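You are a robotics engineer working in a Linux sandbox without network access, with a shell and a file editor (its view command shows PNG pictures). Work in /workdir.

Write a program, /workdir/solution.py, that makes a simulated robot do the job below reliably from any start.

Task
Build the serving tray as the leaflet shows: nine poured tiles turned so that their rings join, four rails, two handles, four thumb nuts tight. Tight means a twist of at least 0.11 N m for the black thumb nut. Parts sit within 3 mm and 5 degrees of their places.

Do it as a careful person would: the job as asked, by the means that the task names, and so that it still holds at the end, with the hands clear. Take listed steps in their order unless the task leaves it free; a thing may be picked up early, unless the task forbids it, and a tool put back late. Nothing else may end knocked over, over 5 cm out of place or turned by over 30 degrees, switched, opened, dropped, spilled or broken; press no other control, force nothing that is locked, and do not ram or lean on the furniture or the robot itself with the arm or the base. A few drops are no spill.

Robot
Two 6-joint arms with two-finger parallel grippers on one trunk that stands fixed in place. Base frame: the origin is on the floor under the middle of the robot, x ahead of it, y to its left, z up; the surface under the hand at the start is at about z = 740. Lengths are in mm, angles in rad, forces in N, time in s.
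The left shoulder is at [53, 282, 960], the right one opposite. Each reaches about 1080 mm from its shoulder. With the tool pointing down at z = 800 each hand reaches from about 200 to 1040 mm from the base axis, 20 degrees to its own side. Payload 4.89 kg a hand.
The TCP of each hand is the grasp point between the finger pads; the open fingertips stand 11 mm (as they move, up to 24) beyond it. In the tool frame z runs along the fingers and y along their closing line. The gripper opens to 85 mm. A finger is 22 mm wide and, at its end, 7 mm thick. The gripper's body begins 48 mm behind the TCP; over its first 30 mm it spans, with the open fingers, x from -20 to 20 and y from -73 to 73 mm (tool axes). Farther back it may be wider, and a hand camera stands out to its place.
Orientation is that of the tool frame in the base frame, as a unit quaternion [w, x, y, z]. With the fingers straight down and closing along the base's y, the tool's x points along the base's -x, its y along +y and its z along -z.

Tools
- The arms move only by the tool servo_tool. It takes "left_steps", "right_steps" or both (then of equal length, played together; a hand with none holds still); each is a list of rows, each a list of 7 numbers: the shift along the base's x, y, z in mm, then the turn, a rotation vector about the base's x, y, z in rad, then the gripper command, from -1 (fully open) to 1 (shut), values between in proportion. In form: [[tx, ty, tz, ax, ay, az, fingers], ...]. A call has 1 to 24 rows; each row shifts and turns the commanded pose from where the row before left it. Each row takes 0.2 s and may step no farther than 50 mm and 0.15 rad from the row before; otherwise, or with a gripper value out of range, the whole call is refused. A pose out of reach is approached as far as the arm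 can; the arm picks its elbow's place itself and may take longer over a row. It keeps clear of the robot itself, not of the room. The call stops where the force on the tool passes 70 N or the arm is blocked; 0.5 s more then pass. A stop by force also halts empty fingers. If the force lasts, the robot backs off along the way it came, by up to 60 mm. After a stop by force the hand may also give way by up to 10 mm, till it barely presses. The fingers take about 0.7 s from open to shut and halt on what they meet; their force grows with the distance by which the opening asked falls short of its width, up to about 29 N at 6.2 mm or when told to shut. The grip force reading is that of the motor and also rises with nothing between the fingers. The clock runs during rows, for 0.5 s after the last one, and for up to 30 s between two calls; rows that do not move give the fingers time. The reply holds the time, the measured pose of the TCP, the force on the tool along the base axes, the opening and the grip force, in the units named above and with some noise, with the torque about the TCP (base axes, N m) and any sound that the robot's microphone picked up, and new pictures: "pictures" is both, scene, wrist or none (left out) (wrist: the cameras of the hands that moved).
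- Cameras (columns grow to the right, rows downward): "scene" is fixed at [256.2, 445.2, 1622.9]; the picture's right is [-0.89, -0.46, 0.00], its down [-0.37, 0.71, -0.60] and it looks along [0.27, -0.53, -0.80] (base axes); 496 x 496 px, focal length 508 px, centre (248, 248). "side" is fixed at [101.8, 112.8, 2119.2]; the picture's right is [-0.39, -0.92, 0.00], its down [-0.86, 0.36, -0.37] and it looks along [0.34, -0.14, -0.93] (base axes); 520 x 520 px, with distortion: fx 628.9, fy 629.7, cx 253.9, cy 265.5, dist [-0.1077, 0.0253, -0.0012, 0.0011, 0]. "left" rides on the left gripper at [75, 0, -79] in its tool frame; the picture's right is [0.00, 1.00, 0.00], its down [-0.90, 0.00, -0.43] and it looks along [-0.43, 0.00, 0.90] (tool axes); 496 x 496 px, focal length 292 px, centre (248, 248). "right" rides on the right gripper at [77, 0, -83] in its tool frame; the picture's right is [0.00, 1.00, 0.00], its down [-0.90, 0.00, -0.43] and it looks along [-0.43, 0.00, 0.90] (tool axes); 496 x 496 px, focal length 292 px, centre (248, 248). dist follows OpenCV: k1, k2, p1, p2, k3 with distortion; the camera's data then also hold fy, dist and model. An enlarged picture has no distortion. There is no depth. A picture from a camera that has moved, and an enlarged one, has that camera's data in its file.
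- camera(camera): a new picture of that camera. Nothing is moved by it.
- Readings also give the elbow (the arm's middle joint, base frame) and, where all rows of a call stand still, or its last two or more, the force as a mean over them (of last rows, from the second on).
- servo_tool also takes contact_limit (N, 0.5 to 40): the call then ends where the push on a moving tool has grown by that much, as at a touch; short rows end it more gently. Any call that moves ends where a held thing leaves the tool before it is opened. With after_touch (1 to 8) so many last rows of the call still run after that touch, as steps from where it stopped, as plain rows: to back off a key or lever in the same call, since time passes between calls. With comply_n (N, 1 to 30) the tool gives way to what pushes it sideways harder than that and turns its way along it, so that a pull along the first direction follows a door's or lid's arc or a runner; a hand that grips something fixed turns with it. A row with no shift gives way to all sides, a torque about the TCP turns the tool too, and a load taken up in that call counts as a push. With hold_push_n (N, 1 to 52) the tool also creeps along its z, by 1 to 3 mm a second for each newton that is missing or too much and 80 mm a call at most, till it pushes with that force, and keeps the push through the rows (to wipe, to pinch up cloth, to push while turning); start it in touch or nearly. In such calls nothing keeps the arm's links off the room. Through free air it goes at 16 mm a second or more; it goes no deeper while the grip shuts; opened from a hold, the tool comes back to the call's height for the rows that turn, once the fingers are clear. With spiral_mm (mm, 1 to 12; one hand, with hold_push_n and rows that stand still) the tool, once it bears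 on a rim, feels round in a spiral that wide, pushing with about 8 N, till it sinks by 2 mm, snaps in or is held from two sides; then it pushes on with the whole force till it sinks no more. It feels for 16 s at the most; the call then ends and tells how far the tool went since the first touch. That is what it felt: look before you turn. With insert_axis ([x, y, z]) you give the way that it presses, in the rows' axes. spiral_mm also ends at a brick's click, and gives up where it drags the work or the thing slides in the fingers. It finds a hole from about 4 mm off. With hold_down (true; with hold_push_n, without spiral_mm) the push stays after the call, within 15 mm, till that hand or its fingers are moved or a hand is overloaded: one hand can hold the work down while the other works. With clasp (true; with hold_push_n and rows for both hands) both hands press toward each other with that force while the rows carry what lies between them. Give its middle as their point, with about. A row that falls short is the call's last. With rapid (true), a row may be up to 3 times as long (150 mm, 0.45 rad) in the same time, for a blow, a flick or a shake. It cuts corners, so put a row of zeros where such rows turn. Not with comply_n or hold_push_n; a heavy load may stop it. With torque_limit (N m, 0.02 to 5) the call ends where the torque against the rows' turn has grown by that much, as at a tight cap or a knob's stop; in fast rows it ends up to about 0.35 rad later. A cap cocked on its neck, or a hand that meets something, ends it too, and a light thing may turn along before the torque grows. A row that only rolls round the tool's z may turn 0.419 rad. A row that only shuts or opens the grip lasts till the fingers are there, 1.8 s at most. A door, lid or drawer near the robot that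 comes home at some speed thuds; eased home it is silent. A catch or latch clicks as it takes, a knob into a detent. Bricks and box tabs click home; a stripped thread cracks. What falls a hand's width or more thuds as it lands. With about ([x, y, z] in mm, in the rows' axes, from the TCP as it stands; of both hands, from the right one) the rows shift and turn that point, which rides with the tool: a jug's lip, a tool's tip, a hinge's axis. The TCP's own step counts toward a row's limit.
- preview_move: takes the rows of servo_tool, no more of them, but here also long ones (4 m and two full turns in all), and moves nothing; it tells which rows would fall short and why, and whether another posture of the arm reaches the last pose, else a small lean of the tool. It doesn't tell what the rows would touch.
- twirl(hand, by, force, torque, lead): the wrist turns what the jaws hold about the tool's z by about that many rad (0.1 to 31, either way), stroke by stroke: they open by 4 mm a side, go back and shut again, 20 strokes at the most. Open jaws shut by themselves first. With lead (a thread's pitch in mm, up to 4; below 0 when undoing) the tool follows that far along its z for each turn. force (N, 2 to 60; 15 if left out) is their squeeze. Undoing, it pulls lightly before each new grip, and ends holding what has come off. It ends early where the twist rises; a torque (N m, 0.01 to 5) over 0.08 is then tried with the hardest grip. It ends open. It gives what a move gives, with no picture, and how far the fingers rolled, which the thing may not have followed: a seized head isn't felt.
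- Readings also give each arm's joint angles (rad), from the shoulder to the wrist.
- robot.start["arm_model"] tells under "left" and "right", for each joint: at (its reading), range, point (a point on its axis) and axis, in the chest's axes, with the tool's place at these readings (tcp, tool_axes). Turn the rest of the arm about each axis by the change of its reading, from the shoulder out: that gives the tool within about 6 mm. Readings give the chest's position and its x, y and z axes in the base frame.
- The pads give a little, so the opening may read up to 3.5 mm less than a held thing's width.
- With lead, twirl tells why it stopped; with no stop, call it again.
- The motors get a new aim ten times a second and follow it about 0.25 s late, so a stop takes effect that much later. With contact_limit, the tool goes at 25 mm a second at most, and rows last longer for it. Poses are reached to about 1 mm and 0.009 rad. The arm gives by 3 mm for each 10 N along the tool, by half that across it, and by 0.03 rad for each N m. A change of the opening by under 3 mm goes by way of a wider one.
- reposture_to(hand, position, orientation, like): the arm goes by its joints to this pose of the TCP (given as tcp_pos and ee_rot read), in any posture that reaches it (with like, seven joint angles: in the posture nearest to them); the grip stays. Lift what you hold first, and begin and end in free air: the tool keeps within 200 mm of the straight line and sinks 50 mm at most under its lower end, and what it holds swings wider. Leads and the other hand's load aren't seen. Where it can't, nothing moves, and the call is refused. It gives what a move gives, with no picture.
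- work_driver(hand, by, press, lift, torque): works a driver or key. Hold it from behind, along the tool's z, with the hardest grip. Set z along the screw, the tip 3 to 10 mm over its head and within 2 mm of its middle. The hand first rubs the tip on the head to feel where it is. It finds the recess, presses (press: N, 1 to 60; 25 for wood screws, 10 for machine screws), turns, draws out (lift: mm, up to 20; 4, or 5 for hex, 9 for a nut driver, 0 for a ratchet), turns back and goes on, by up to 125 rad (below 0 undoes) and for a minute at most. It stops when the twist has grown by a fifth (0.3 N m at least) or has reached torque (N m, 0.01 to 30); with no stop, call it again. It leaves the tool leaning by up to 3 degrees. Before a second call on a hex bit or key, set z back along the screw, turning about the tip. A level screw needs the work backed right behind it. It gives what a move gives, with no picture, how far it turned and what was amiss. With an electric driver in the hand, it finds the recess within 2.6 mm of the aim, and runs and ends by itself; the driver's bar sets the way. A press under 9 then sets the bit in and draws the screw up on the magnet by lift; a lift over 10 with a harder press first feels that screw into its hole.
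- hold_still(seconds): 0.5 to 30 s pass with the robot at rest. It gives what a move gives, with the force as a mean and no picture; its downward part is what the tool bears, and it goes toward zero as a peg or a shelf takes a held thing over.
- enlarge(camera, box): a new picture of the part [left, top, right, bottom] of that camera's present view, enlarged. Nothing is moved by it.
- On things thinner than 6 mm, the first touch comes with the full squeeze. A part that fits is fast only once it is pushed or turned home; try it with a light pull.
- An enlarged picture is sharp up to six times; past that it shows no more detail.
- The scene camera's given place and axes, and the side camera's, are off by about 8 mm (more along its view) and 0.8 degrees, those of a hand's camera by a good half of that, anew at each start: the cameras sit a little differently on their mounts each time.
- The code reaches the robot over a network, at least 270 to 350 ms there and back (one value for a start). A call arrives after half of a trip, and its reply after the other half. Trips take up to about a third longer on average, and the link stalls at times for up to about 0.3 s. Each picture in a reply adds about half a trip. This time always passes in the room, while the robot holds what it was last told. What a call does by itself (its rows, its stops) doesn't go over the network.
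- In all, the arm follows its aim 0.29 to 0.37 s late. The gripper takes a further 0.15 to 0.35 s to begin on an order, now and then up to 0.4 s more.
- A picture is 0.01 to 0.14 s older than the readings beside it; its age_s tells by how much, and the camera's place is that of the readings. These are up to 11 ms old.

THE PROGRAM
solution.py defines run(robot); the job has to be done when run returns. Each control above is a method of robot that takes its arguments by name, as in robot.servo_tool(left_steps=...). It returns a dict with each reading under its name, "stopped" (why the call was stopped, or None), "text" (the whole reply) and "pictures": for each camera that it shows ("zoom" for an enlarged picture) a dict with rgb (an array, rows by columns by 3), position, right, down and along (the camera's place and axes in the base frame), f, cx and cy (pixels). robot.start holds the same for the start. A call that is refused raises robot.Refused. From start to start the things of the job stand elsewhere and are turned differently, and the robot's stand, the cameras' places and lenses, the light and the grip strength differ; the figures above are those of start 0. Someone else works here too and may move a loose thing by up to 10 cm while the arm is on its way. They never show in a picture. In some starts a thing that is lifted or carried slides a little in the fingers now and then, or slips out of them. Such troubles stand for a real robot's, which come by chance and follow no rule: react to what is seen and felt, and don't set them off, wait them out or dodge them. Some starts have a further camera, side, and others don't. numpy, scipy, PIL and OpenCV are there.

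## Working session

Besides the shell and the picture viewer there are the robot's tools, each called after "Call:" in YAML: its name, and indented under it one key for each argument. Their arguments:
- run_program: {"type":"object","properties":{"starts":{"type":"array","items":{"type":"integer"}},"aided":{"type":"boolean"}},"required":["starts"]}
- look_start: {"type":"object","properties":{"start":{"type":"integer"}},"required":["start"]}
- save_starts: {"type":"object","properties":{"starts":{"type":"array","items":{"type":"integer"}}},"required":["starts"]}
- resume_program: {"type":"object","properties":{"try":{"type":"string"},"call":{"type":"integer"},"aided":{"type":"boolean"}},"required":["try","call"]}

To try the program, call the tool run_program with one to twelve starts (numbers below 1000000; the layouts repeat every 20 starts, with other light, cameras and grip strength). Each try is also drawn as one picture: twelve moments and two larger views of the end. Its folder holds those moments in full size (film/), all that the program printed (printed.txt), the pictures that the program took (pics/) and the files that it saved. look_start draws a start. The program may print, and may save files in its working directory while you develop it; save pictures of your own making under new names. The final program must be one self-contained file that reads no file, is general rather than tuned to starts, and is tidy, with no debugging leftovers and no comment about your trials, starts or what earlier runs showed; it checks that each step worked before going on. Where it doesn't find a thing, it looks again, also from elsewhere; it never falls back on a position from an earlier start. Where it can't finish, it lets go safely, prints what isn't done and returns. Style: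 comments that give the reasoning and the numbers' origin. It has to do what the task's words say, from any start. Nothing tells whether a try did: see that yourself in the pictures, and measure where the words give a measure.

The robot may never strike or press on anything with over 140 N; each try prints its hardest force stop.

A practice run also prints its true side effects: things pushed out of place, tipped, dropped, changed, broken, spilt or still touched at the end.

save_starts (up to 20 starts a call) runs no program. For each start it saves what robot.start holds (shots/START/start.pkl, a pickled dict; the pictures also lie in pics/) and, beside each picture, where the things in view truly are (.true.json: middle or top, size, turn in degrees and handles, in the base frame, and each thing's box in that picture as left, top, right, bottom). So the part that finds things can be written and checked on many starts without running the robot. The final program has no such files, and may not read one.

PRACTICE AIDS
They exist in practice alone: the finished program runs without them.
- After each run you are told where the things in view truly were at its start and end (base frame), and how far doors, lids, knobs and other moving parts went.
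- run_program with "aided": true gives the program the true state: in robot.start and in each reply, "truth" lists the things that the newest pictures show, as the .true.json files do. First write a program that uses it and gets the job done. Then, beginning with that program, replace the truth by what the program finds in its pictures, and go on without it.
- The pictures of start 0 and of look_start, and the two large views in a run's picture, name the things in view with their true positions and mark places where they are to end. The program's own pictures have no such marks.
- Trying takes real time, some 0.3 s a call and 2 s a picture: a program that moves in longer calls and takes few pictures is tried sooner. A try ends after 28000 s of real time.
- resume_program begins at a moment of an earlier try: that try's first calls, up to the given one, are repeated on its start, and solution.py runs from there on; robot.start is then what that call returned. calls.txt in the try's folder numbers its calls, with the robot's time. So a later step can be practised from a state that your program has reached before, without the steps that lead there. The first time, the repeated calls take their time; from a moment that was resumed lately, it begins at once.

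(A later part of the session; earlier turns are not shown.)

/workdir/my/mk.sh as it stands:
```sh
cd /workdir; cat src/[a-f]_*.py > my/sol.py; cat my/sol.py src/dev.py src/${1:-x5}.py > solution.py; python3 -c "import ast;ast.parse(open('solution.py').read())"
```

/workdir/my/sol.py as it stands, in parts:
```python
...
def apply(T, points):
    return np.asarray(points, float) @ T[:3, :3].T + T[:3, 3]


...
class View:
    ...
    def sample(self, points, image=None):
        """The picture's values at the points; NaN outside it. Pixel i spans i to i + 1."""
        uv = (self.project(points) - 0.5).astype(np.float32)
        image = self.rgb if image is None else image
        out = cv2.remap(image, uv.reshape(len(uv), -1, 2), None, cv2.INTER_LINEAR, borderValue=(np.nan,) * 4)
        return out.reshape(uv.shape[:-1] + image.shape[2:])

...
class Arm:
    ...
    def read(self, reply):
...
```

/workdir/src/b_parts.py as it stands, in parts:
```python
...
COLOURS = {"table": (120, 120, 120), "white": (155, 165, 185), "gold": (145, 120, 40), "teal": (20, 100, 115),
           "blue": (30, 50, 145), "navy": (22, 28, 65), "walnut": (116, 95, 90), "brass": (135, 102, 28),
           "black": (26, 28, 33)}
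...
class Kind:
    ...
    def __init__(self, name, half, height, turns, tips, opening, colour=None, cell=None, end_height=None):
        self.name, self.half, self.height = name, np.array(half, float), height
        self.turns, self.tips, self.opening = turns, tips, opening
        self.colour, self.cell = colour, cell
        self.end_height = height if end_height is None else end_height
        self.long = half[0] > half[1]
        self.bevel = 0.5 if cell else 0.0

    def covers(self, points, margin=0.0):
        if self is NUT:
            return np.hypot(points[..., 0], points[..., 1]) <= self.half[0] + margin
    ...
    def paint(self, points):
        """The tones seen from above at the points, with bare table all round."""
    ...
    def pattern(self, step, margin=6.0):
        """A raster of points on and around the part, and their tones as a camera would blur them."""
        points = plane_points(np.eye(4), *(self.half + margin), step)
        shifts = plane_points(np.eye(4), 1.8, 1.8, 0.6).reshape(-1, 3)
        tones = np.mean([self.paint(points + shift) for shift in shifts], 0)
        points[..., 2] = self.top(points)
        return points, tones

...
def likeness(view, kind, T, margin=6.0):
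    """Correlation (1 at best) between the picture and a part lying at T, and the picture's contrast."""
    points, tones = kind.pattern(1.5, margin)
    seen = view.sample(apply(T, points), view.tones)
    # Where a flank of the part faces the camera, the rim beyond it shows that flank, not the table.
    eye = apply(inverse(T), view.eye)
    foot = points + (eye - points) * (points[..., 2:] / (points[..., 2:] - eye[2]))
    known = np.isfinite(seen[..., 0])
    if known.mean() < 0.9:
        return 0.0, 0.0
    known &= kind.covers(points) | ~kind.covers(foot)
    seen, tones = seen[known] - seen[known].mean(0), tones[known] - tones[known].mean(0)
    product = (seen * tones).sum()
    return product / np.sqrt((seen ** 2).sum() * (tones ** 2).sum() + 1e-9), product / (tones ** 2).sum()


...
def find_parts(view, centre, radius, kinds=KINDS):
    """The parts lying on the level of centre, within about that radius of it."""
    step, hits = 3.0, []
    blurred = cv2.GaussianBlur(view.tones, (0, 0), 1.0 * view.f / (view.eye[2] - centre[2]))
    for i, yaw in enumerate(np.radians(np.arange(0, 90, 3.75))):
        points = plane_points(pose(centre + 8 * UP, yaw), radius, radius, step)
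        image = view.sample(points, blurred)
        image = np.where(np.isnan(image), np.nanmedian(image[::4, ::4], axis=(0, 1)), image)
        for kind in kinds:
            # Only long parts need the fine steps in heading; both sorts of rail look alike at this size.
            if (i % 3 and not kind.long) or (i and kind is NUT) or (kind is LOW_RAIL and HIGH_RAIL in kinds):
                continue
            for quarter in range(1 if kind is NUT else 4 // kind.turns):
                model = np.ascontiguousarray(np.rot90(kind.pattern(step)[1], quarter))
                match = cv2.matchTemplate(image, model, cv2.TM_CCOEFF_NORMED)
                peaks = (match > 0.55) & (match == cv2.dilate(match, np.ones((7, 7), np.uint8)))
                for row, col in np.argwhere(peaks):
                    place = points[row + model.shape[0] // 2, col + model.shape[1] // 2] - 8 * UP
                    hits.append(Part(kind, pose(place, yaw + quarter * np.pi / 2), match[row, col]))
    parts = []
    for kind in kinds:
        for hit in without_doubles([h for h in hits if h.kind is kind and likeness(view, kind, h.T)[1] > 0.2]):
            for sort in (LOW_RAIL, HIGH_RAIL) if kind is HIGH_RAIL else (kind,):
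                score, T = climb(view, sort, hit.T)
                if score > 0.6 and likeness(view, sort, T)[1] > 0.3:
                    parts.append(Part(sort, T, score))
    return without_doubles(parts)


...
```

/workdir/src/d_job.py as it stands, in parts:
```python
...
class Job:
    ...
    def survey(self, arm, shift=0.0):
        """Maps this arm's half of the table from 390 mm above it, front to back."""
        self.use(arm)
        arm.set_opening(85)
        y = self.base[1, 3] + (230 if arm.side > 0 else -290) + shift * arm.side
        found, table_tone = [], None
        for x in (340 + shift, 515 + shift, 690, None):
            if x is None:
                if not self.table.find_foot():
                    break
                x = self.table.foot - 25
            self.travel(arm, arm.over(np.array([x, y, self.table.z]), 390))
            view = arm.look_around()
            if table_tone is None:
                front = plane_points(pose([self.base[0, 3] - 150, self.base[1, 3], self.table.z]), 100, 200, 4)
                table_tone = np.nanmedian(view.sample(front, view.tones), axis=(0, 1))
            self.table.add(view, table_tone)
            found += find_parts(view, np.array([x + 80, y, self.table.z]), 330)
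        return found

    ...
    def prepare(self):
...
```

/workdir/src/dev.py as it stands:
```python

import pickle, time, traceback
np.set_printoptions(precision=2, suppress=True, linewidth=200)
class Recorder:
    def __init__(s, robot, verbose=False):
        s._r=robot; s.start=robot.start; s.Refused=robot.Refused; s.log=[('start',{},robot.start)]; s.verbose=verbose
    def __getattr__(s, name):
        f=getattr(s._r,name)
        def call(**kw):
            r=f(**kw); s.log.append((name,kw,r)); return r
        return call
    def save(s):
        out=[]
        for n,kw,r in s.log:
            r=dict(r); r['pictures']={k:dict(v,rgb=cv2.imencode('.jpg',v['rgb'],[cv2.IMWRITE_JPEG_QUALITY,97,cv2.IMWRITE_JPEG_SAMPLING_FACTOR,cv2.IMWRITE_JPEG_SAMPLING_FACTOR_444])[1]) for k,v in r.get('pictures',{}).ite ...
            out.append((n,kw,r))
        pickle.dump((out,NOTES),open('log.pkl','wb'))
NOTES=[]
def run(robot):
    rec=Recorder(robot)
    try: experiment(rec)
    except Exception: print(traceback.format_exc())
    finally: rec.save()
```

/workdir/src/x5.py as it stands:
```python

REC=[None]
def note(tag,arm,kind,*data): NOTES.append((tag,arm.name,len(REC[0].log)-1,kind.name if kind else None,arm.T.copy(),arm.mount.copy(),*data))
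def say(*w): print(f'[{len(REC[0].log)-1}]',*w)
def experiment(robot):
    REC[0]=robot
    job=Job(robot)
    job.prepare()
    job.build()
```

View /workdir/my/m2.png

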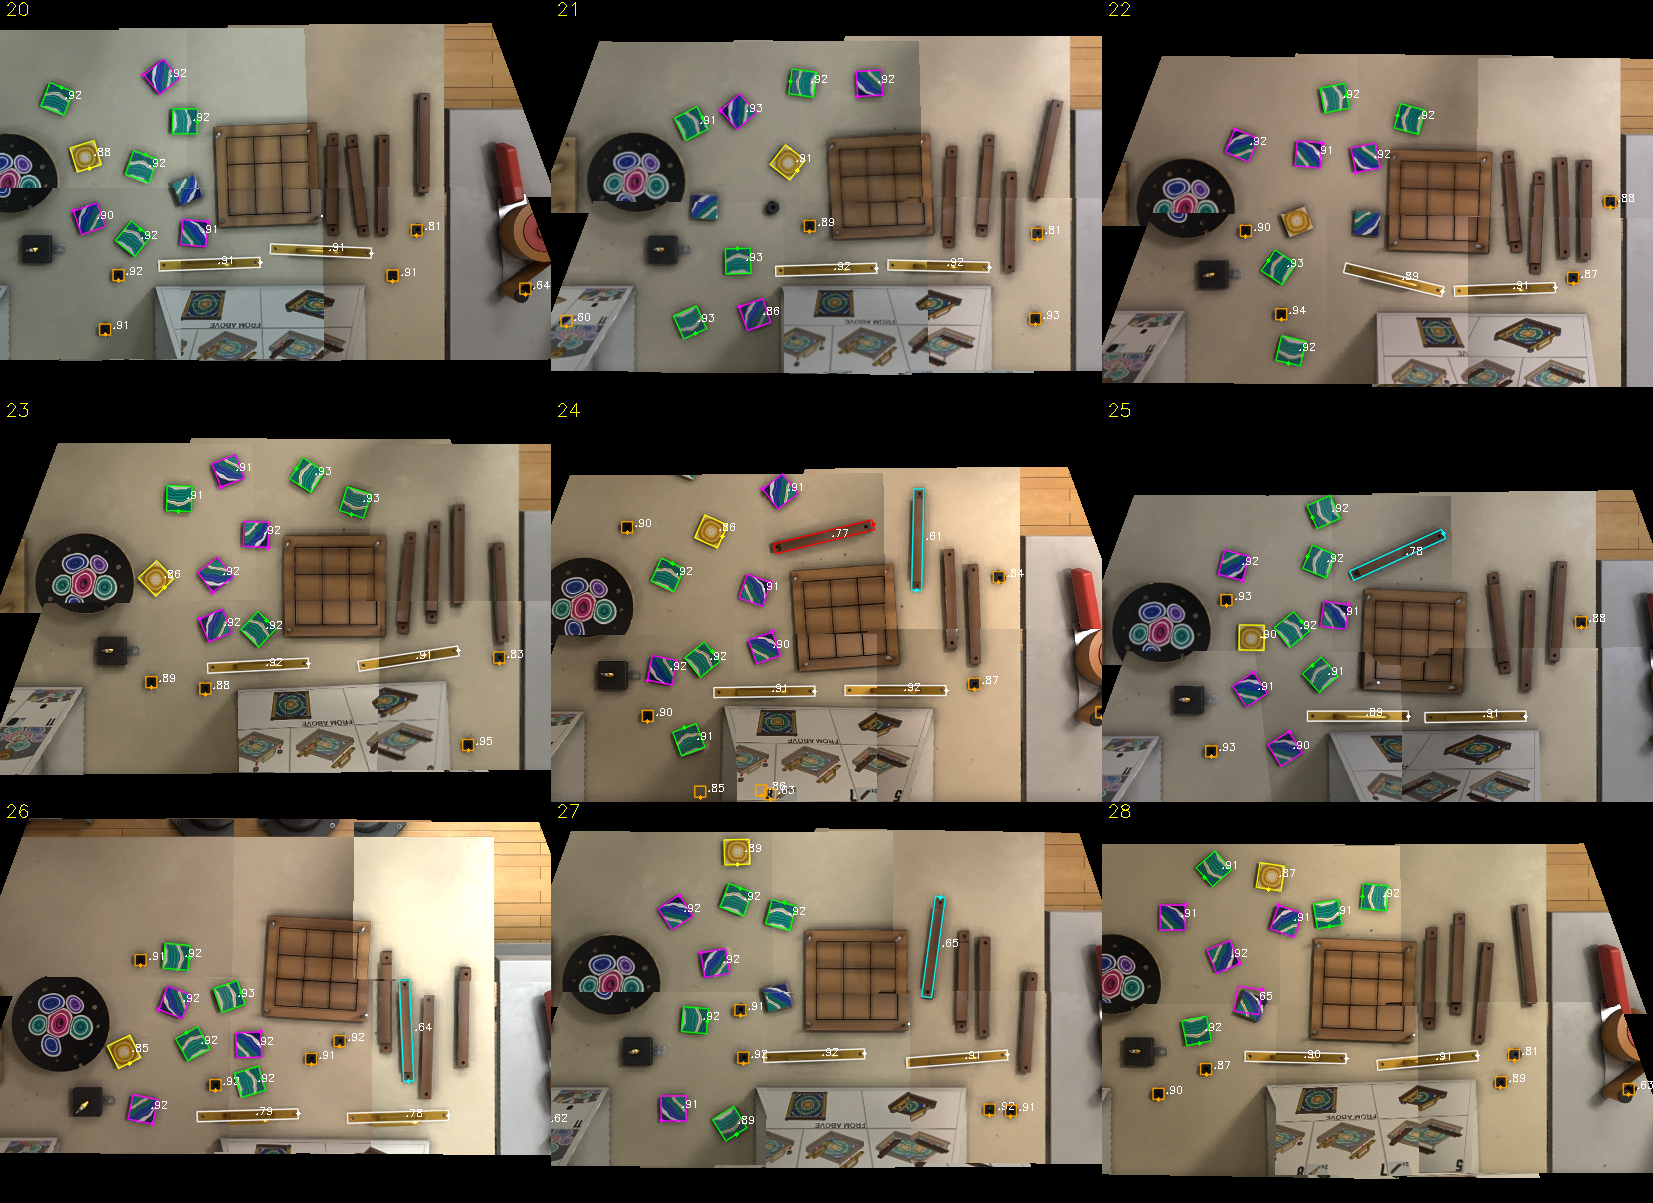

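```bash
cd /workdir && python3 - <<'EOF'
s=open('src/b_parts.py').read()
s=s.replace('''        self.bevel = 0.5 if cell else 0.0
''','''        self.bevel = 0.5 if cell else 0.0
        # A rail's top is no darker than the shadow round it, so it is told by its hue.
        self.weights = np.float32([1, 1, 0.15 if colour == "walnut" else 1])
''')
s=s.replace('''        tones = np.mean([self.paint(points + shift) for shift in shifts], 0)
''','''        tones = np.mean([self.paint(points + shift) for shift in shifts], 0) * self.weights
''')
s=s.replace('''    seen = view.sample(apply(T, points), view.tones)
''','''    seen = view.sample(apply(T, points), view.tones) * kind.weights
''')
s=s.replace("match = cv2.matchTemplate(image, model, cv2.TM_CCOEFF_NORMED)\n                peaks","match = cv2.matchTemplate(image * kind.weights, model, cv2.TM_CCOEFF_NORMED)\n                peaks")
s=s.replace('"walnut": (116, 95, 90)','"walnut": (108, 88, 83)')
open('src/b_parts.py','w').write(s)
EOF
sh my/mk.sh; (python3 my/t_find.py 20 21 22 23 24 25 26 27 28 2>&1 | grep -v -i warn > /tmp/a.txt; cp my/m1.png my/m2.png) & (python3 my/t_find2.py 29 30 31 32 33 34 35 36 37 38 39 2>&1 | grep -v -i warn >/tmp/b.txt); wait; cat /tmp/a.txt /tmp/b.txt | sed "s/ tile//g; s/'//g; s/{mid.*lower/lower/; s/, thumb.*//"
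```

```text
20 19.3 lower rail: [], upper rail: [0.75], handle: [0.91, 0.91]
21 17.7 lower rail: [0.63], upper rail: [0.75], handle: [0.92, 0.92]
22 18.5 lower rail: [], upper rail: [], handle: [0.91, 0.89]
23 18.5 lower rail: [], upper rail: [0.86], handle: [0.92, 0.91]
24 18.5 lower rail: [0.89], upper rail: [0.84], handle: [0.92, 0.91]
25 18.1 lower rail: [0.88], upper rail: [0.8], handle: [0.91, 0.89]
26 18.5 lower rail: [0.89, 0.83, 0.66], upper rail: [], handle: [0.79, 0.78]
27 14.5 lower rail: [0.84], upper rail: [], handle: [0.92, 0.91]
28 13.0 lower rail: [0.85], upper rail: [0.71], handle: [0.91, 0.9]
29 18.1 lower rail: [0.84], upper rail: [], handle: [0.91, 0.91]
30 20.1 lower rail: [0.87, 0.84], upper rail: [0.84, 0.81], handle: [0.83, 0.8]
31 19.0 lower rail: [0.8, 0.75], upper rail: [], handle: [0.92, 0.91]
32 19.0 lower rail: [0.85], upper rail: [], handle: [0.91, 0.91]
33 19.1 lower rail: [0.8], upper rail: [], handle: [0.92, 0.91]
34 18.0 lower rail: [0.7], upper rail: [0.81, 0.77], handle: [0.92, 0.91]
35 16.7 lower rail: [], upper rail: [], handle: [0.91, 0.89]
36 13.8 lower rail: [], upper rail: [], handle: [0.92, 0.92]
37 12.9 lower rail: [0.83, 0.82], upper rail: [], handle: [0.91, 0.87]
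38 12.9 lower rail: [0.84], upper rail: [], handle: [0.92, 0.91]
39 11.6 lower rail: [], upper rail: [], handle: [0.9, 0.85]
```

View /workdir/my/m3.png

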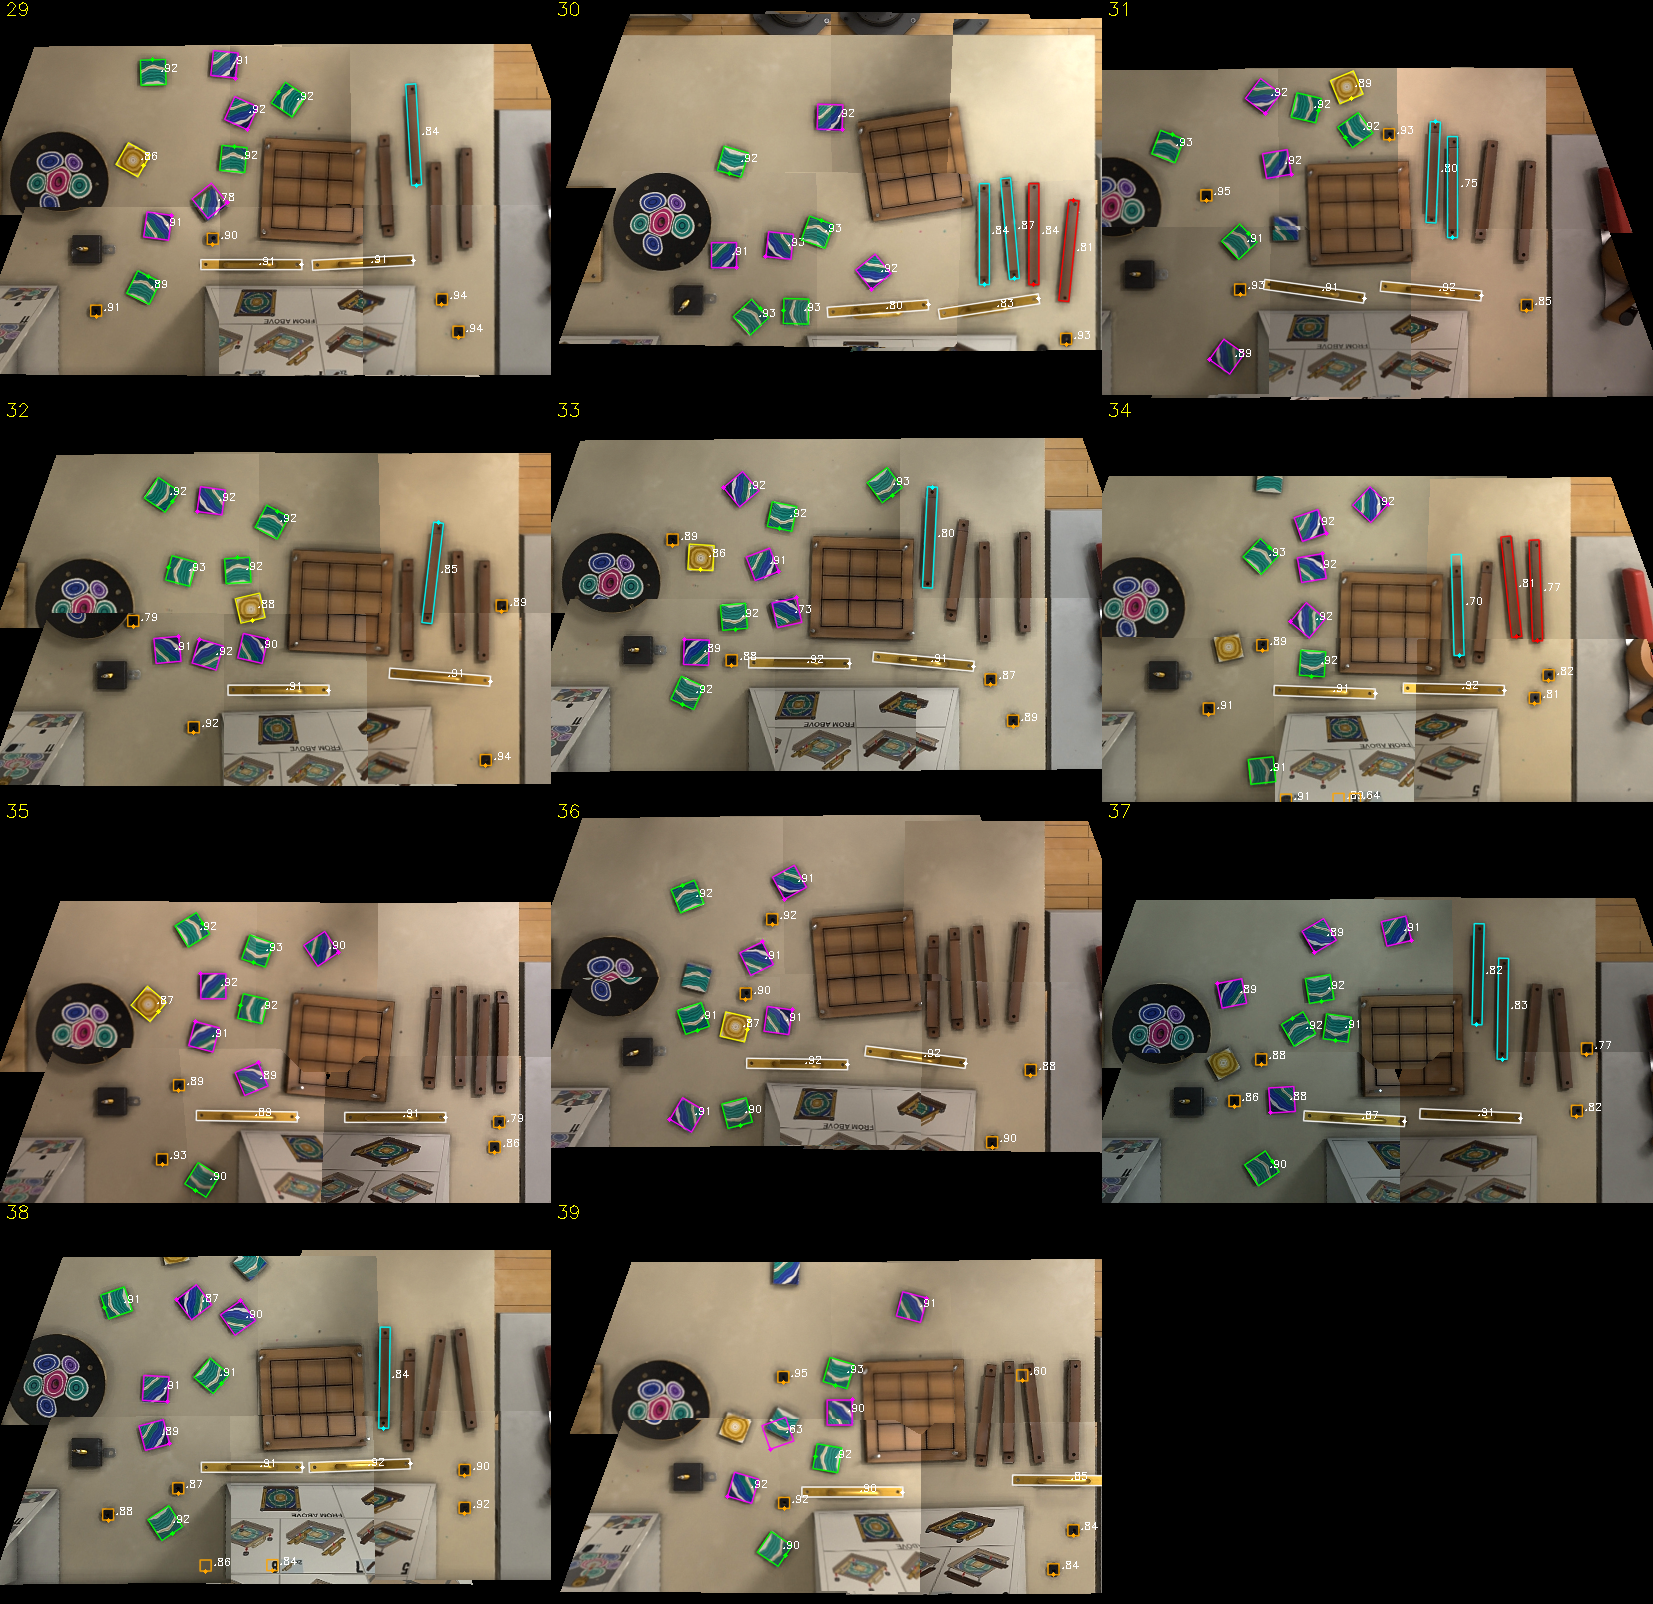

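```bash
cd /workdir && python3 - <<'EOF'
s=open('src/d_job.py').read()
s=s.replace("for x in (340 + shift, 515 + shift, 690, None):","for x in (350 + shift, 460 + shift, 570 + shift, 680, None):")
open('src/d_job.py','w').write(s)
s=open('src/x5.py').read()
s=s.replace("    job.prepare()\n","    job.prepare()\n    NOTES.append(('prepared',None,len(robot.log)-1,None,job.base,job.left.mount,job.right.mount,[(p.kind.name,p.T,p.score) for p in job.loose]))\n")
open('src/x5.py','w').write(s)
EOF
sh my/mk.sh
```

```text
(no output)
```

Call:
run_program:
  starts: [40,41,42,43,44,45]

```text
start 40: the program ran to its end; ended at 206 s after 84 calls; force stops 0; side effects: none; picture: runs/011_start40/film.png
truly, at the start (base frame, mm): 
truly, at the end (base frame, mm): 
t': [0.94, 0.93, 0.92, 0.91]} 804.0 309.0 249.0
[48] middle tile right [ 542.65 -419.65  739.88] 18.0 -> [0. 0.] 2.0
[50]   base moved [ 0.15 -0.02  0.  ] 0.01 48
[52]   found middle tile [-0.89  0.52  0.  ] 0.59 [0.82 0.7 ]
[54]   at grasp [ 0.64  0.43 -0.71]
[55]   width 50.1 [-0.3   0.27  2.09] [-0.04 -0.1  -0.01]
[56]   in hand [ 0.35  0.02 -0.69] [-0.09  0.1  -0.06] 0.84 50.1
[58]   in hand [ 0.4   0.13 -1.13] [-0.11  0.14  0.05] 0.86 50.1
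[59]   settled 0.39
[60]   down False [ 0.55 -0.32  0.05] [0.1 0.5 0.7] [-0.05 -0.04 -0.02]
[63]   base moved [ 0.05 -0.18  0.  ] 0.01 40
[63]   placed [ 0.04 -0.08  4.06] [-0.18 -0.09  0.03] 1.0 [0.64 1.07]
[63] edge tile right [ 563.5  -308.69  739.88] 341.0 -> [-53.   0.] 2.0
[65]   found edge tile [0.08 0.03 0.  ] 0.7 [0.82 0.84]
[67]   at grasp [-0.52  0.3  -0.31]
[68]   width 50.1 [ 0.04 -0.04  0.16] [0.01 0.02 0.03]
[69]   in hand [-0.16  0.13 -0.26] [-0.07 -0.5  -0.29] 0.98 50.1
[71]   in hand [ 0.06 -0.1  -0.83] [ 0.16 -0.53 -0.33] 0.93 50.1
[73]   settled 0.45
[74]   down False [-0.09  0.68  0.55] [ 0.5  0.7 -0.1] [ 0.01 -0.01 -0.01]
[77]   base moved [-0.26  0.05  0.  ] -0.02 32
[77]   placed [-0.13 -0.12  1.03] [-0.48 -1.8  -0.2 ] 0.86 [0.78 0.89]
[77] edge tile right [ 472.75 -221.18  739.88] 90.0 -> [53.  0.] 2.0
[79]   found edge tile [-0.72 -0.13 -0.  ] 0.73 [0.55 0.31]
[81]   at grasp [ 0.01  0.28 -0.12]
[82]   width 50.0 [0.23 0.08 0.03] [ 0.02  0.02 -0.02]
[83]   in hand [-0.43 -0.73  0.25] [-0.12  0.03  0.02] 0.82 50.0
Traceback (most recent call last):
  File "solution.py", line 993, in run
    try: experiment(rec)
         ~~~~~~~~~~^^^^^
  File "solution.py", line 1005, in experiment
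    job.build()
    ~~~~~~~~~^^
  File "solution.py", line 964, in build
    self.place(arm, kind, held, turned)
    ~~~~~~~~~~^^^^^^^^^^^^^^^^^^^^^^^^^
  File "solution.py", line 920, in place
    self.carry(arm, kind, held, raised(target, entry + 8))
    ~~~~~~~~~~^^^^^^^^^^^^^^^^^^^^^^^^^^^^^^^^^^^^^^^^^^^^
  File "solution.py", line 914, in carry
    self.travel(arm, goal @ inverse(held), top + 20 + below)
    ~~~~~~~~~~~^^^^^^^^^^^^^^^^^^^^^^^^^^^^^^^^^^^^^^^^^^^^^
  File "solution.py", line 719, in travel
    arm.go(*path, goal)
    ~~~~~~^^^^^^^^^^^^^
  File "solution.py", line 218, in go
    raise Trouble(f"the {self.name} arm was stopped: {self.stopped}")
<run_path>.Trouble: the right arm was stopped: stopped in row 9 (right hand): the held thing left the tool; the commanded pose is now the measured one

start 41: the program ran to its end; ended at 1118 s after 390 calls; force stops 0; side effects: none; picture: runs/011_start41/film.png
truly, at the start (base frame, mm): 
truly, at the end (base frame, mm): studded base middle [606.0, 74.0, 762.0], turned -89.0 degrees; gold tile middle [607.0, 74.0, 757.0], turned 1.0 degrees; teal tile middle [606.0, 126.0, 757.0], turned 1.0 degrees; teal tile middle [554.0, 73.0, 757.0], turned 91.0 degrees; teal tile middle [608.0, 20.0, 757.0], turned -179.0 degrees; teal tile middle [659.0, 74.0, 757.0], turned -89.0 degrees; blue tile middle [553.0, 127.0, 757.0], turned 91.0 degrees; blue tile middle [555.0, 20.0, 757.0], turned -179.0 degrees; blue tile middle [660.0, 21.0, 757.0], turned -89.0 degrees; blue tile middle [659.0, 127.0, 757.0], turned 1.0 degrees; walnut rail middle [698.0, 75.0, 761.0], turned 91.0 degrees; walnut rail middle [515.0, 73.0, 761.0], turned 91.0 degrees; walnut rail middle [605.0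, 164.0, 764.0], turned -179.0 degrees; walnut rail middle [608.0, -18.0, 761.0], turned -180.0 degrees; gold handle middle [604.0, 151.0, 792.0], turned -6.0 degrees; gold handle middle [608.0, -17.0, 788.0], turned -179.0 degrees
gers rolled: 1.955
strokes: 2
stopped: the grip shut on nothing
[331]   base moved [ 0.36 -0.55  0.  ] -0.16 0.7171717171717171
[331]   placed [ 0.85 -0.02  1.08] [1.47 0.02 0.01] 0.47 [0.68 0.85]
[331] thumb nut left [693.75 381.85 740.18] 0.0 -> [91. 91.] 3.0
[335]   found thumb nut [ 0.78 -0.05  0.  ] 0.22 [0.85 1.12]
[337]   at grasp [ 1.03 -0.6   0.54]
[338]   width 23.5 [-0.08 -0.13 -0.06] [ 0.   -0.03 -0.04]
[339]   in hand [ 2.45 -0.36 -4.48] [-0.05 -0.57  0.01] 0.91 23.5
[341]   in hand [ 3.42 -0.45 -5.11] [ 0.   -5.52  0.01] 0.75 23.5
[350]   settled 0.89
[351]   down False [-0.28  0.51 13.24] [ 0.5 -0.1  1.9] [-0.01 -0.01  0.02]
[352]   twirl [-1.    1.18  9.34] -158.32513782985387 36.6 None | ingers rolled: 15.359
strokes: 6
[354]   twirl [ 1.49  3.79 11.65] -49.27864786810073 0.2 the grip shut on nothing | ingers rolled: 2.217
strokes: 2
stopped: the grip shut on nothing
[357]   base moved [ 0.17 -0.23  0.  ] 0.11 0.44696969696969696
[357]   placed [ 0.06 -0.32 -0.18] [ 0.   -0.13  0.  ] 0.19 [0.2  0.36]
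[357] thumb nut left [865.75 376.6  740.18] 0.0 -> [-91.  91.] 3.0
[361]   found thumb nut [ 0.65 -0.21  0.  ] 0.28 [0.86 1.05]
[363]   at grasp [-0.3  -0.59  0.64]
[364]   width 22.9 [-0.01  0.04  0.17] [-0.01 -0.01  0.01]
[365]   in hand [ 2.67 -0.13 -4.45] [ 0.01 -0.5  -0.  ] 0.78 22.9
[367]   in hand [ 3.22 -0.46 -4.69] [ 0.07 -5.66 -0.  ] 0.72 22.9
[368]   settled 0.27
[369]   down False [ 0.3  -0.15 10.15] [ 0.3 -0.1  0.1] [ 0.04 -0.03  0.02]
[370]   twirl [-0.4  -0.08  7.45] 12.630512954099299 0.0 the grip shut on nothing | ingers rolled: 2.967
strokes: 2
stopped: the grip shut on nothing
[373]   base moved [ 0.16 -0.31  0.  ] -0.22 0.49747474747474746
[373]   placed [ 0.35 -0.28  0.14] [-0.09  0.06  0.  ] 0.16 [0. 0.]
[373] thumb nut left [678.75 -74.42 740.18] 300.0 -> [-91. -91.] 362.0
[377]   found thumb nut [-0.03 -0.09  0.  ] 0.31 [0.85 1.18]
[379]   at grasp [ 0.45  0.24 -0.26]
[380]   width 24.3 [ 0.07 -0.19  0.07] [ 0.   -0.02  0.03]
[381]   in hand [ 3.11 -0.42 -4.75] [-0.12 -0.52  0.  ] 0.84 24.3
[383]   in hand [ 4.61 -0.83 -5.65] [-0.01 -4.7   0.  ] 0.72 24.3
[384]   settled 0.24
[385]   down False [-1.25  0.01 10.05] [ 0.3 -0.4  0.4] [ 0.01  0.01 -0.01]
[386]   twirl [-0.65  0.02  7.45] -7.3395309629196 0.2 the grip shut on nothing | ingers rolled: 3.316
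strokes: 2
stopped: the grip shut on nothing
[389]   base moved [ 0.18 -0.2   0.  ] 0.14 0.51010101010101
[389]   placed [ 0.38 -0.08  0.1 ] [0.09 0.13 0.  ] 0.16 [0. 0.]

start 42: the program ran to its end; ended at 152 s after 54 calls; force stops 0; side effects: tile is still touched; picture: runs/011_start42/film.png
truly, at the start (base frame, mm): 
truly, at the end (base frame, mm): 
[15] calibrated left [631.11  85.97 752.48] -1.6675779517312246 [ 4.06  0.33 -9.59 -0.01  0.   -0.01] 45
[38] calibrated right [631.58  86.26 752.15] -1.7213243267251288 [ 2.34  5.04  6.76 -0.   -0.01 -0.  ] 43
[48] stock {'middle tile': [0.89], 'edge tile': [0.93, 0.93, 0.92, 0.92], 'corner tile': [0.92, 0.92, 0.91, 0.9], 'lower rail': [0.9, 0.88], 'upper rail': [0.84, 0.82], 'handle': [0.9, 0.86], 'thumb nut': [0.94, 0.92, 0.92, 0.89]} 855.0 456.0 252.0
[48] middle tile right [ 673.08 -200.67  740.48] 21.0 -> [0. 0.] -2.0
[50]   base moved [-0.    0.08  0.  ] -0.03 48
[52]   found middle tile [-0.09  1.89  0.  ] 0.14 [-0.06 -0.02]
Traceback (most recent call last):
  File "solution.py", line 993, in run
    try: experiment(rec)
         ~~~~~~~~~~^^^^^
  File "solution.py", line 1005, in experiment
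    job.build()
    ~~~~~~~~~^^
  File "solution.py", line 963, in build
    held = self.pick(arm, part, angle)
  File "solution.py", line 888, in pick
    raise Trouble("the fingers met something on the way down")
<run_path>.Trouble: the fingers met something on the way down

start 43: the program ran to its end; ended at 252 s after 107 calls; force stops 0; side effects: none; picture: runs/011_start43/film.png
truly, at the start (base frame, mm): 
truly, at the end (base frame, mm): 
9]
[54]   at grasp [-0.75 -0.19  0.24]
[55]   width 50.1 [-0.14 -0.15  0.07] [-0.04  0.02 -0.02]
[56]   in hand [ 0.58 -0.03 -0.63] [-0.14 -0.38  0.  ] 0.77 50.1
[58]   in hand [ 1.44  0.59 -1.63] [-0.15  0.32 -0.02] 0.84 50.1
[62]   settled 0.48
[63]   down False [-0.06 -0.2  -0.47] [-0.43 -0.54  1.84] [-0.04 -0.01  0.01]
[66]   base moved [ 0.01 -0.08  0.  ] -0.01 40
[66]   placed [-0.37  0.31  3.81] [ 0.13 -0.6   0.2 ] 1.0 [0.65 1.01]
[66] edge tile right [432.66 120.16 740.04] -16.0 -> [53.  0.] -0.0
[68]   found edge tile [-0.78  0.75  0.  ] 0.75 [0.79 0.68]
[70]   at grasp [ 0.12 -0.05  0.14]
[71]   width 50.1 [-0.07  0.    0.07] [0.01 0.01 0.01]
[72]   in hand [ 0.54  0.92 -0.88] [-0.17  0.18 -0.23] 0.86 50.1
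[74]   in hand [ 0.09  0.48 -1.24] [-0.04  0.16 -0.07] 0.93 50.1
[75]   settled 0.23
[76]   down False [-0.32 -0.31 -0.37] [-0.37 -0.3   1.66] [0.02 0.   0.01]
[79]   base moved [0.1  0.04 0.  ] 0.02 32
[79]   placed [-0.81  0.08  3.44] [0.21 0.58 0.03] 0.93 [0.76 1.21]
[79] edge tile right [685.   -74.06 740.04] 318.0 -> [-53.   0.] 0.0
[81]   found edge tile [-1.01 -0.87  0.  ] 0.73 [0.82 0.9 ]
[83]   at grasp [ 0.3  -0.19 -0.36]
[84]   width 49.8 [ 0.21 -0.14  0.03] [ 0.01  0.01 -0.01]
[85]   in hand [ 0.41  0.84 -0.74] [-0.37 -0.3  -0.07] 0.91 49.8
[87]   in hand [-0.03  0.38 -0.97] [ 0.07 -0.51  0.06] 0.86 49.8
[88]   settled 0.31
[89]   down False [ 0.17  0.04 -0.67] [-0.3   0.16  0.08] [ 0.02 -0.06 -0.02]
[92]   base moved [0.02 0.06 0.  ] -0.0 24
[92]   placed [-0.74 -0.41  3.72] [0.23 0.02 0.04] 1.0 [0.77 0.84]
[92] edge tile right [ 424.75 -232.26  740.04] -2.0 -> [ -0. -53.] -90.0
[94]   found edge tile [-0.66  0.44  0.  ] 0.52 [0.8  0.84]
[96]   at grasp [ 0.3  -0.12  0.84]
[97]   width 49.9 [ 0.03 -0.03  0.21] [-0.02 -0.04  0.01]
[98]   in hand [ 0.62  0.59 -1.03] [-0.09 -0.02 -0.13] 0.93 49.9
[100]   in hand [ 1.01  0.69 -0.57] [-0.15 -0.26 -0.32] 0.93 49.9
[103]   settled 0.31
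[104]   down False [-0.36 -0.42  0.43] [ 0.8 -1.3 -1.3] [-0.08  0.   -0.02]
[107]   base moved [-0.15 -0.18  0.  ] -0.01 20
[107]   placed [-1.45 -0.19  3.55] [1.23 0.2  0.42] 1.0 [0.79 1.39]
Traceback (most recent call last):
  File "solution.py", line 993, in run
    try: experiment(rec)
         ~~~~~~~~~~^^^^^
  File "solution.py", line 1005, in experiment
    job.build()
    ~~~~~~~~~^^
  File "solution.py", line 951, in build
    raise Trouble(f"no way to bring a {kind.name} to its place")
<run_path>.Trouble: no way to bring a edge tile to its place

start 44: the program ran to its end; ended at 269 s after 110 calls; force stops 0; side effects: none; picture: runs/011_start44/film.png
truly, at the start (base frame, mm): 
truly, at the end (base frame, mm): 
.38]
[55]   width 49.8 [-0.36 -0.1   1.7 ] [-0.03  0.03  0.01]
[56]   in hand [ 0.84 -0.46 -1.02] [-0.14  0.1  -0.04] 0.93 49.8
[58]   in hand [ 0.6  -0.78 -0.59] [ 0.05 -0.4  -0.06] 0.77 49.8
[60]   settled 0.27
[61]   down False [-0.18  0.72  0.33] [-0.78  0.18  1.97] [ 0.02 -0.04  0.02]
[64]   base moved [0.01 0.03 0.  ] -0.0 40
[64]   placed [-0.02 -0.06  5.12] [-0.08 -0.41  0.08] 1.0 [0.67 0.99]
[64] edge tile right [ 575.99 -357.48  740.28] 336.0 -> [-53.   0.] 4.0
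[66]   found edge tile [-0.52 -0.05  0.  ] 1.0 [0.83 0.9 ]
[68]   at grasp [-0.31  0.32 -0.12]
[69]   width 50.1 [0.05 0.02 0.22] [-0.01 -0.02  0.  ]
[70]   in hand [-0.12 -0.76 -0.  ] [-0.2  -0.26 -0.17] 0.91 50.1
[72]   in hand [ 0.2  -0.58 -0.  ] [-0.16 -0.4  -0.3 ] 1.0 50.1
[75]   settled 0.37
[76]   down False [-0.11  0.68  0.13] [-0.1   0.64  2.45] [ 0.06  0.04 -0.03]
[79]   base moved [-0.15  0.06  0.  ] 0.01 32
[79]   placed [-0.93  0.06  4.2 ] [0.04 0.01 0.11] 1.0 [0.81 0.9 ]
[79] edge tile right [ 746.26 -288.41  740.28] 129.0 -> [53.  0.] 4.0
[81]   found edge tile [-0.69  0.05 -0.  ] 0.89 [0.62 0.35]
[83]   at grasp [-0.32 -0.19 -0.42]
[84]   width 50.0 [ 0.14 -0.14  0.07] [ 0.01 -0.04  0.01]
[85]   in hand [-0.43  0.5   0.4 ] [-0.49  0.91  0.03] 0.91 50.0
[87]   in hand [ 0.01 -0.5  -0.1 ] [-0.19 -0.01  0.09] 0.89 50.0
[88]   settled 0.33
[89]   down False [0.12 0.6  0.43] [-0.96  1.13  2.31] [0.01 0.07 0.02]
[92]   base moved [0.28 0.23 0.  ] 0.02 24
[92]   placed [-1.13 -0.06  4.6 ] [-0.16  0.47  0.08] 1.0 [0.77 1.11]
[92] edge tile left [ 354.71 -320.32  740.28] 339.0 -> [ -0. -53.] 94.0
[95]   base moved [0.   0.23 0.  ] -0.01 24
[97]   found edge tile [-1.01  0.16  0.  ] 0.7 [0.81 0.9 ]
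[99]   at grasp [-0.34 -0.04  0.28]
[100]   width 50.0 [ 0.16  0.03 -0.11] [0.01 0.03 0.02]
[101]   in hand [ 0.76 -0.41 -0.16] [-0.18 -0.63  0.17] 0.95 50.0
[103]   in hand [ 0.65 -0.09  0.59] [ 0.27 -1.08  0.15] 0.82 50.0
[106]   settled 0.25
[107]   down False [-0.2  -0.05  2.63] [0.8 1.6 0.2] [0.03 0.01 0.04]
[110]   base moved [ 0.19 -0.03  0.  ] 0.0 20
[110]   placed [-0.93 -0.05  3.91] [0.55 0.17 0.12] 1.0 [0.81 1.03]
Traceback (most recent call last):
  File "solution.py", line 993, in run
    try: experiment(rec)
         ~~~~~~~~~~^^^^^
  File "solution.py", line 1005, in experiment
    job.build()
    ~~~~~~~~~^^
  File "solution.py", line 951, in build
    raise Trouble(f"no way to bring a {kind.name} to its place")
<run_path>.Trouble: no way to bring a edge tile to its place

start 45: the program ran to its end; ended at 353 s after 161 calls; force stops 0; side effects: none; picture: runs/011_start45/film.png
truly, at the start (base frame, mm): 
truly, at the end (base frame, mm): 
0.08  4.31] [-0.55  0.46 -0.11] 1.0 [0.79 0.76]
[124] corner tile right [ 659.35 -125.79  739.96] 352.0 -> [-53.  53.] 358.0
[126]   found corner tile [1.42 0.72 0.  ] 0.91 [0.78 0.71]
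[128]   at grasp [-0.21 -0.29 -0.54]
[129]   width 49.9 [-0.04  0.09  0.05] [ 0.   -0.02  0.  ]
[130]   in hand [ 0.22  0.26 -0.32] [0.01 0.07 0.05] 0.91 49.9
[132]   in hand [-0.06  0.08 -0.64] [ 0.03 -0.44  0.19] 0.86 49.9
[135]   settled 0.39
[136]   down False [-0.01 -0.56  3.68] [-0.4  0.1  1.7] [-0.01  0.    0.01]
[139]   base moved [0.16 0.3  0.  ] -0.02 12
[139]   placed [-0.18 -0.62  2.38] [ 0.4  -0.73 -0.09] 1.0 [0.81 0.61]
[139] corner tile right [ 558.57 -328.6   739.96] -15.0 -> [53. 53.] -2.0
[141]   found corner tile [-0.21  1.34  0.  ] 0.91 [0.83 0.89]
[143]   at grasp [ 0.29  0.28 -0.34]
[144]   width 50.0 [ 0.11 -0.16 -0.05] [-0.03  0.    0.02]
[145]   in hand [ 0.19  0.32 -0.15] [-0.03 -0.23 -0.09] 0.93 50.0
[147]   in hand [ 0.1   0.16 -0.01] [-0.06 -0.24 -0.15] 0.95 50.0
[150]   settled 0.1
[151]   down False [-0.23 -0.25  3.88] [-0.6  0.2  0.3] [-0.03 -0.02  0.03]
[154]   base moved [-0.22 -0.18  0.  ] 0.02 8
[154]   placed [-0.51 -0.41  2.41] [ 0.22 -0.08  0.26] 0.98 [0.86 0.83]
[154] corner tile right [ 808.09 -295.12  739.96] 304.0 -> [-53. -53.] 358.0
[156]   found corner tile [ 1.85 -0.23  0.  ] 0.89 [0.83 0.83]
[158]   at grasp [-0.12 -0.27 -0.34]
[159]   width 49.9 [-0.25 -0.06  1.33] [ 0.02  0.03 -0.02]
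[160]   in hand [ 0.18  0.31 -0.19] [-0.06 -0.33 -0.33] 0.91 49.9
Traceback (most recent call last):
  File "solution.py", line 993, in run
    try: experiment(rec)
         ~~~~~~~~~~^^^^^
  File "solution.py", line 1005, in experiment
    job.build()
    ~~~~~~~~~^^
  File "solution.py", line 964, in build
    self.place(arm, kind, held, turned)
    ~~~~~~~~~~^^^^^^^^^^^^^^^^^^^^^^^^^
  File "solution.py", line 920, in place
    self.carry(arm, kind, held, raised(target, entry + 8))
    ~~~~~~~~~~^^^^^^^^^^^^^^^^^^^^^^^^^^^^^^^^^^^^^^^^^^^^
  File "solution.py", line 914, in carry
    self.travel(arm, goal @ inverse(held), top + 20 + below)
    ~~~~~~~~~~~^^^^^^^^^^^^^^^^^^^^^^^^^^^^^^^^^^^^^^^^^^^^^
  File "solution.py", line 719, in travel
    arm.go(*path, goal)
    ~~~~~~^^^^^^^^^^^^^
  File "solution.py", line 218, in go
    raise Trouble(f"the {self.name} arm was stopped: {self.stopped}")
<run_path>.Trouble: the right arm was stopped: stopped in row 5 (right hand): the held thing left the tool; the commanded pose is now the measured one
```

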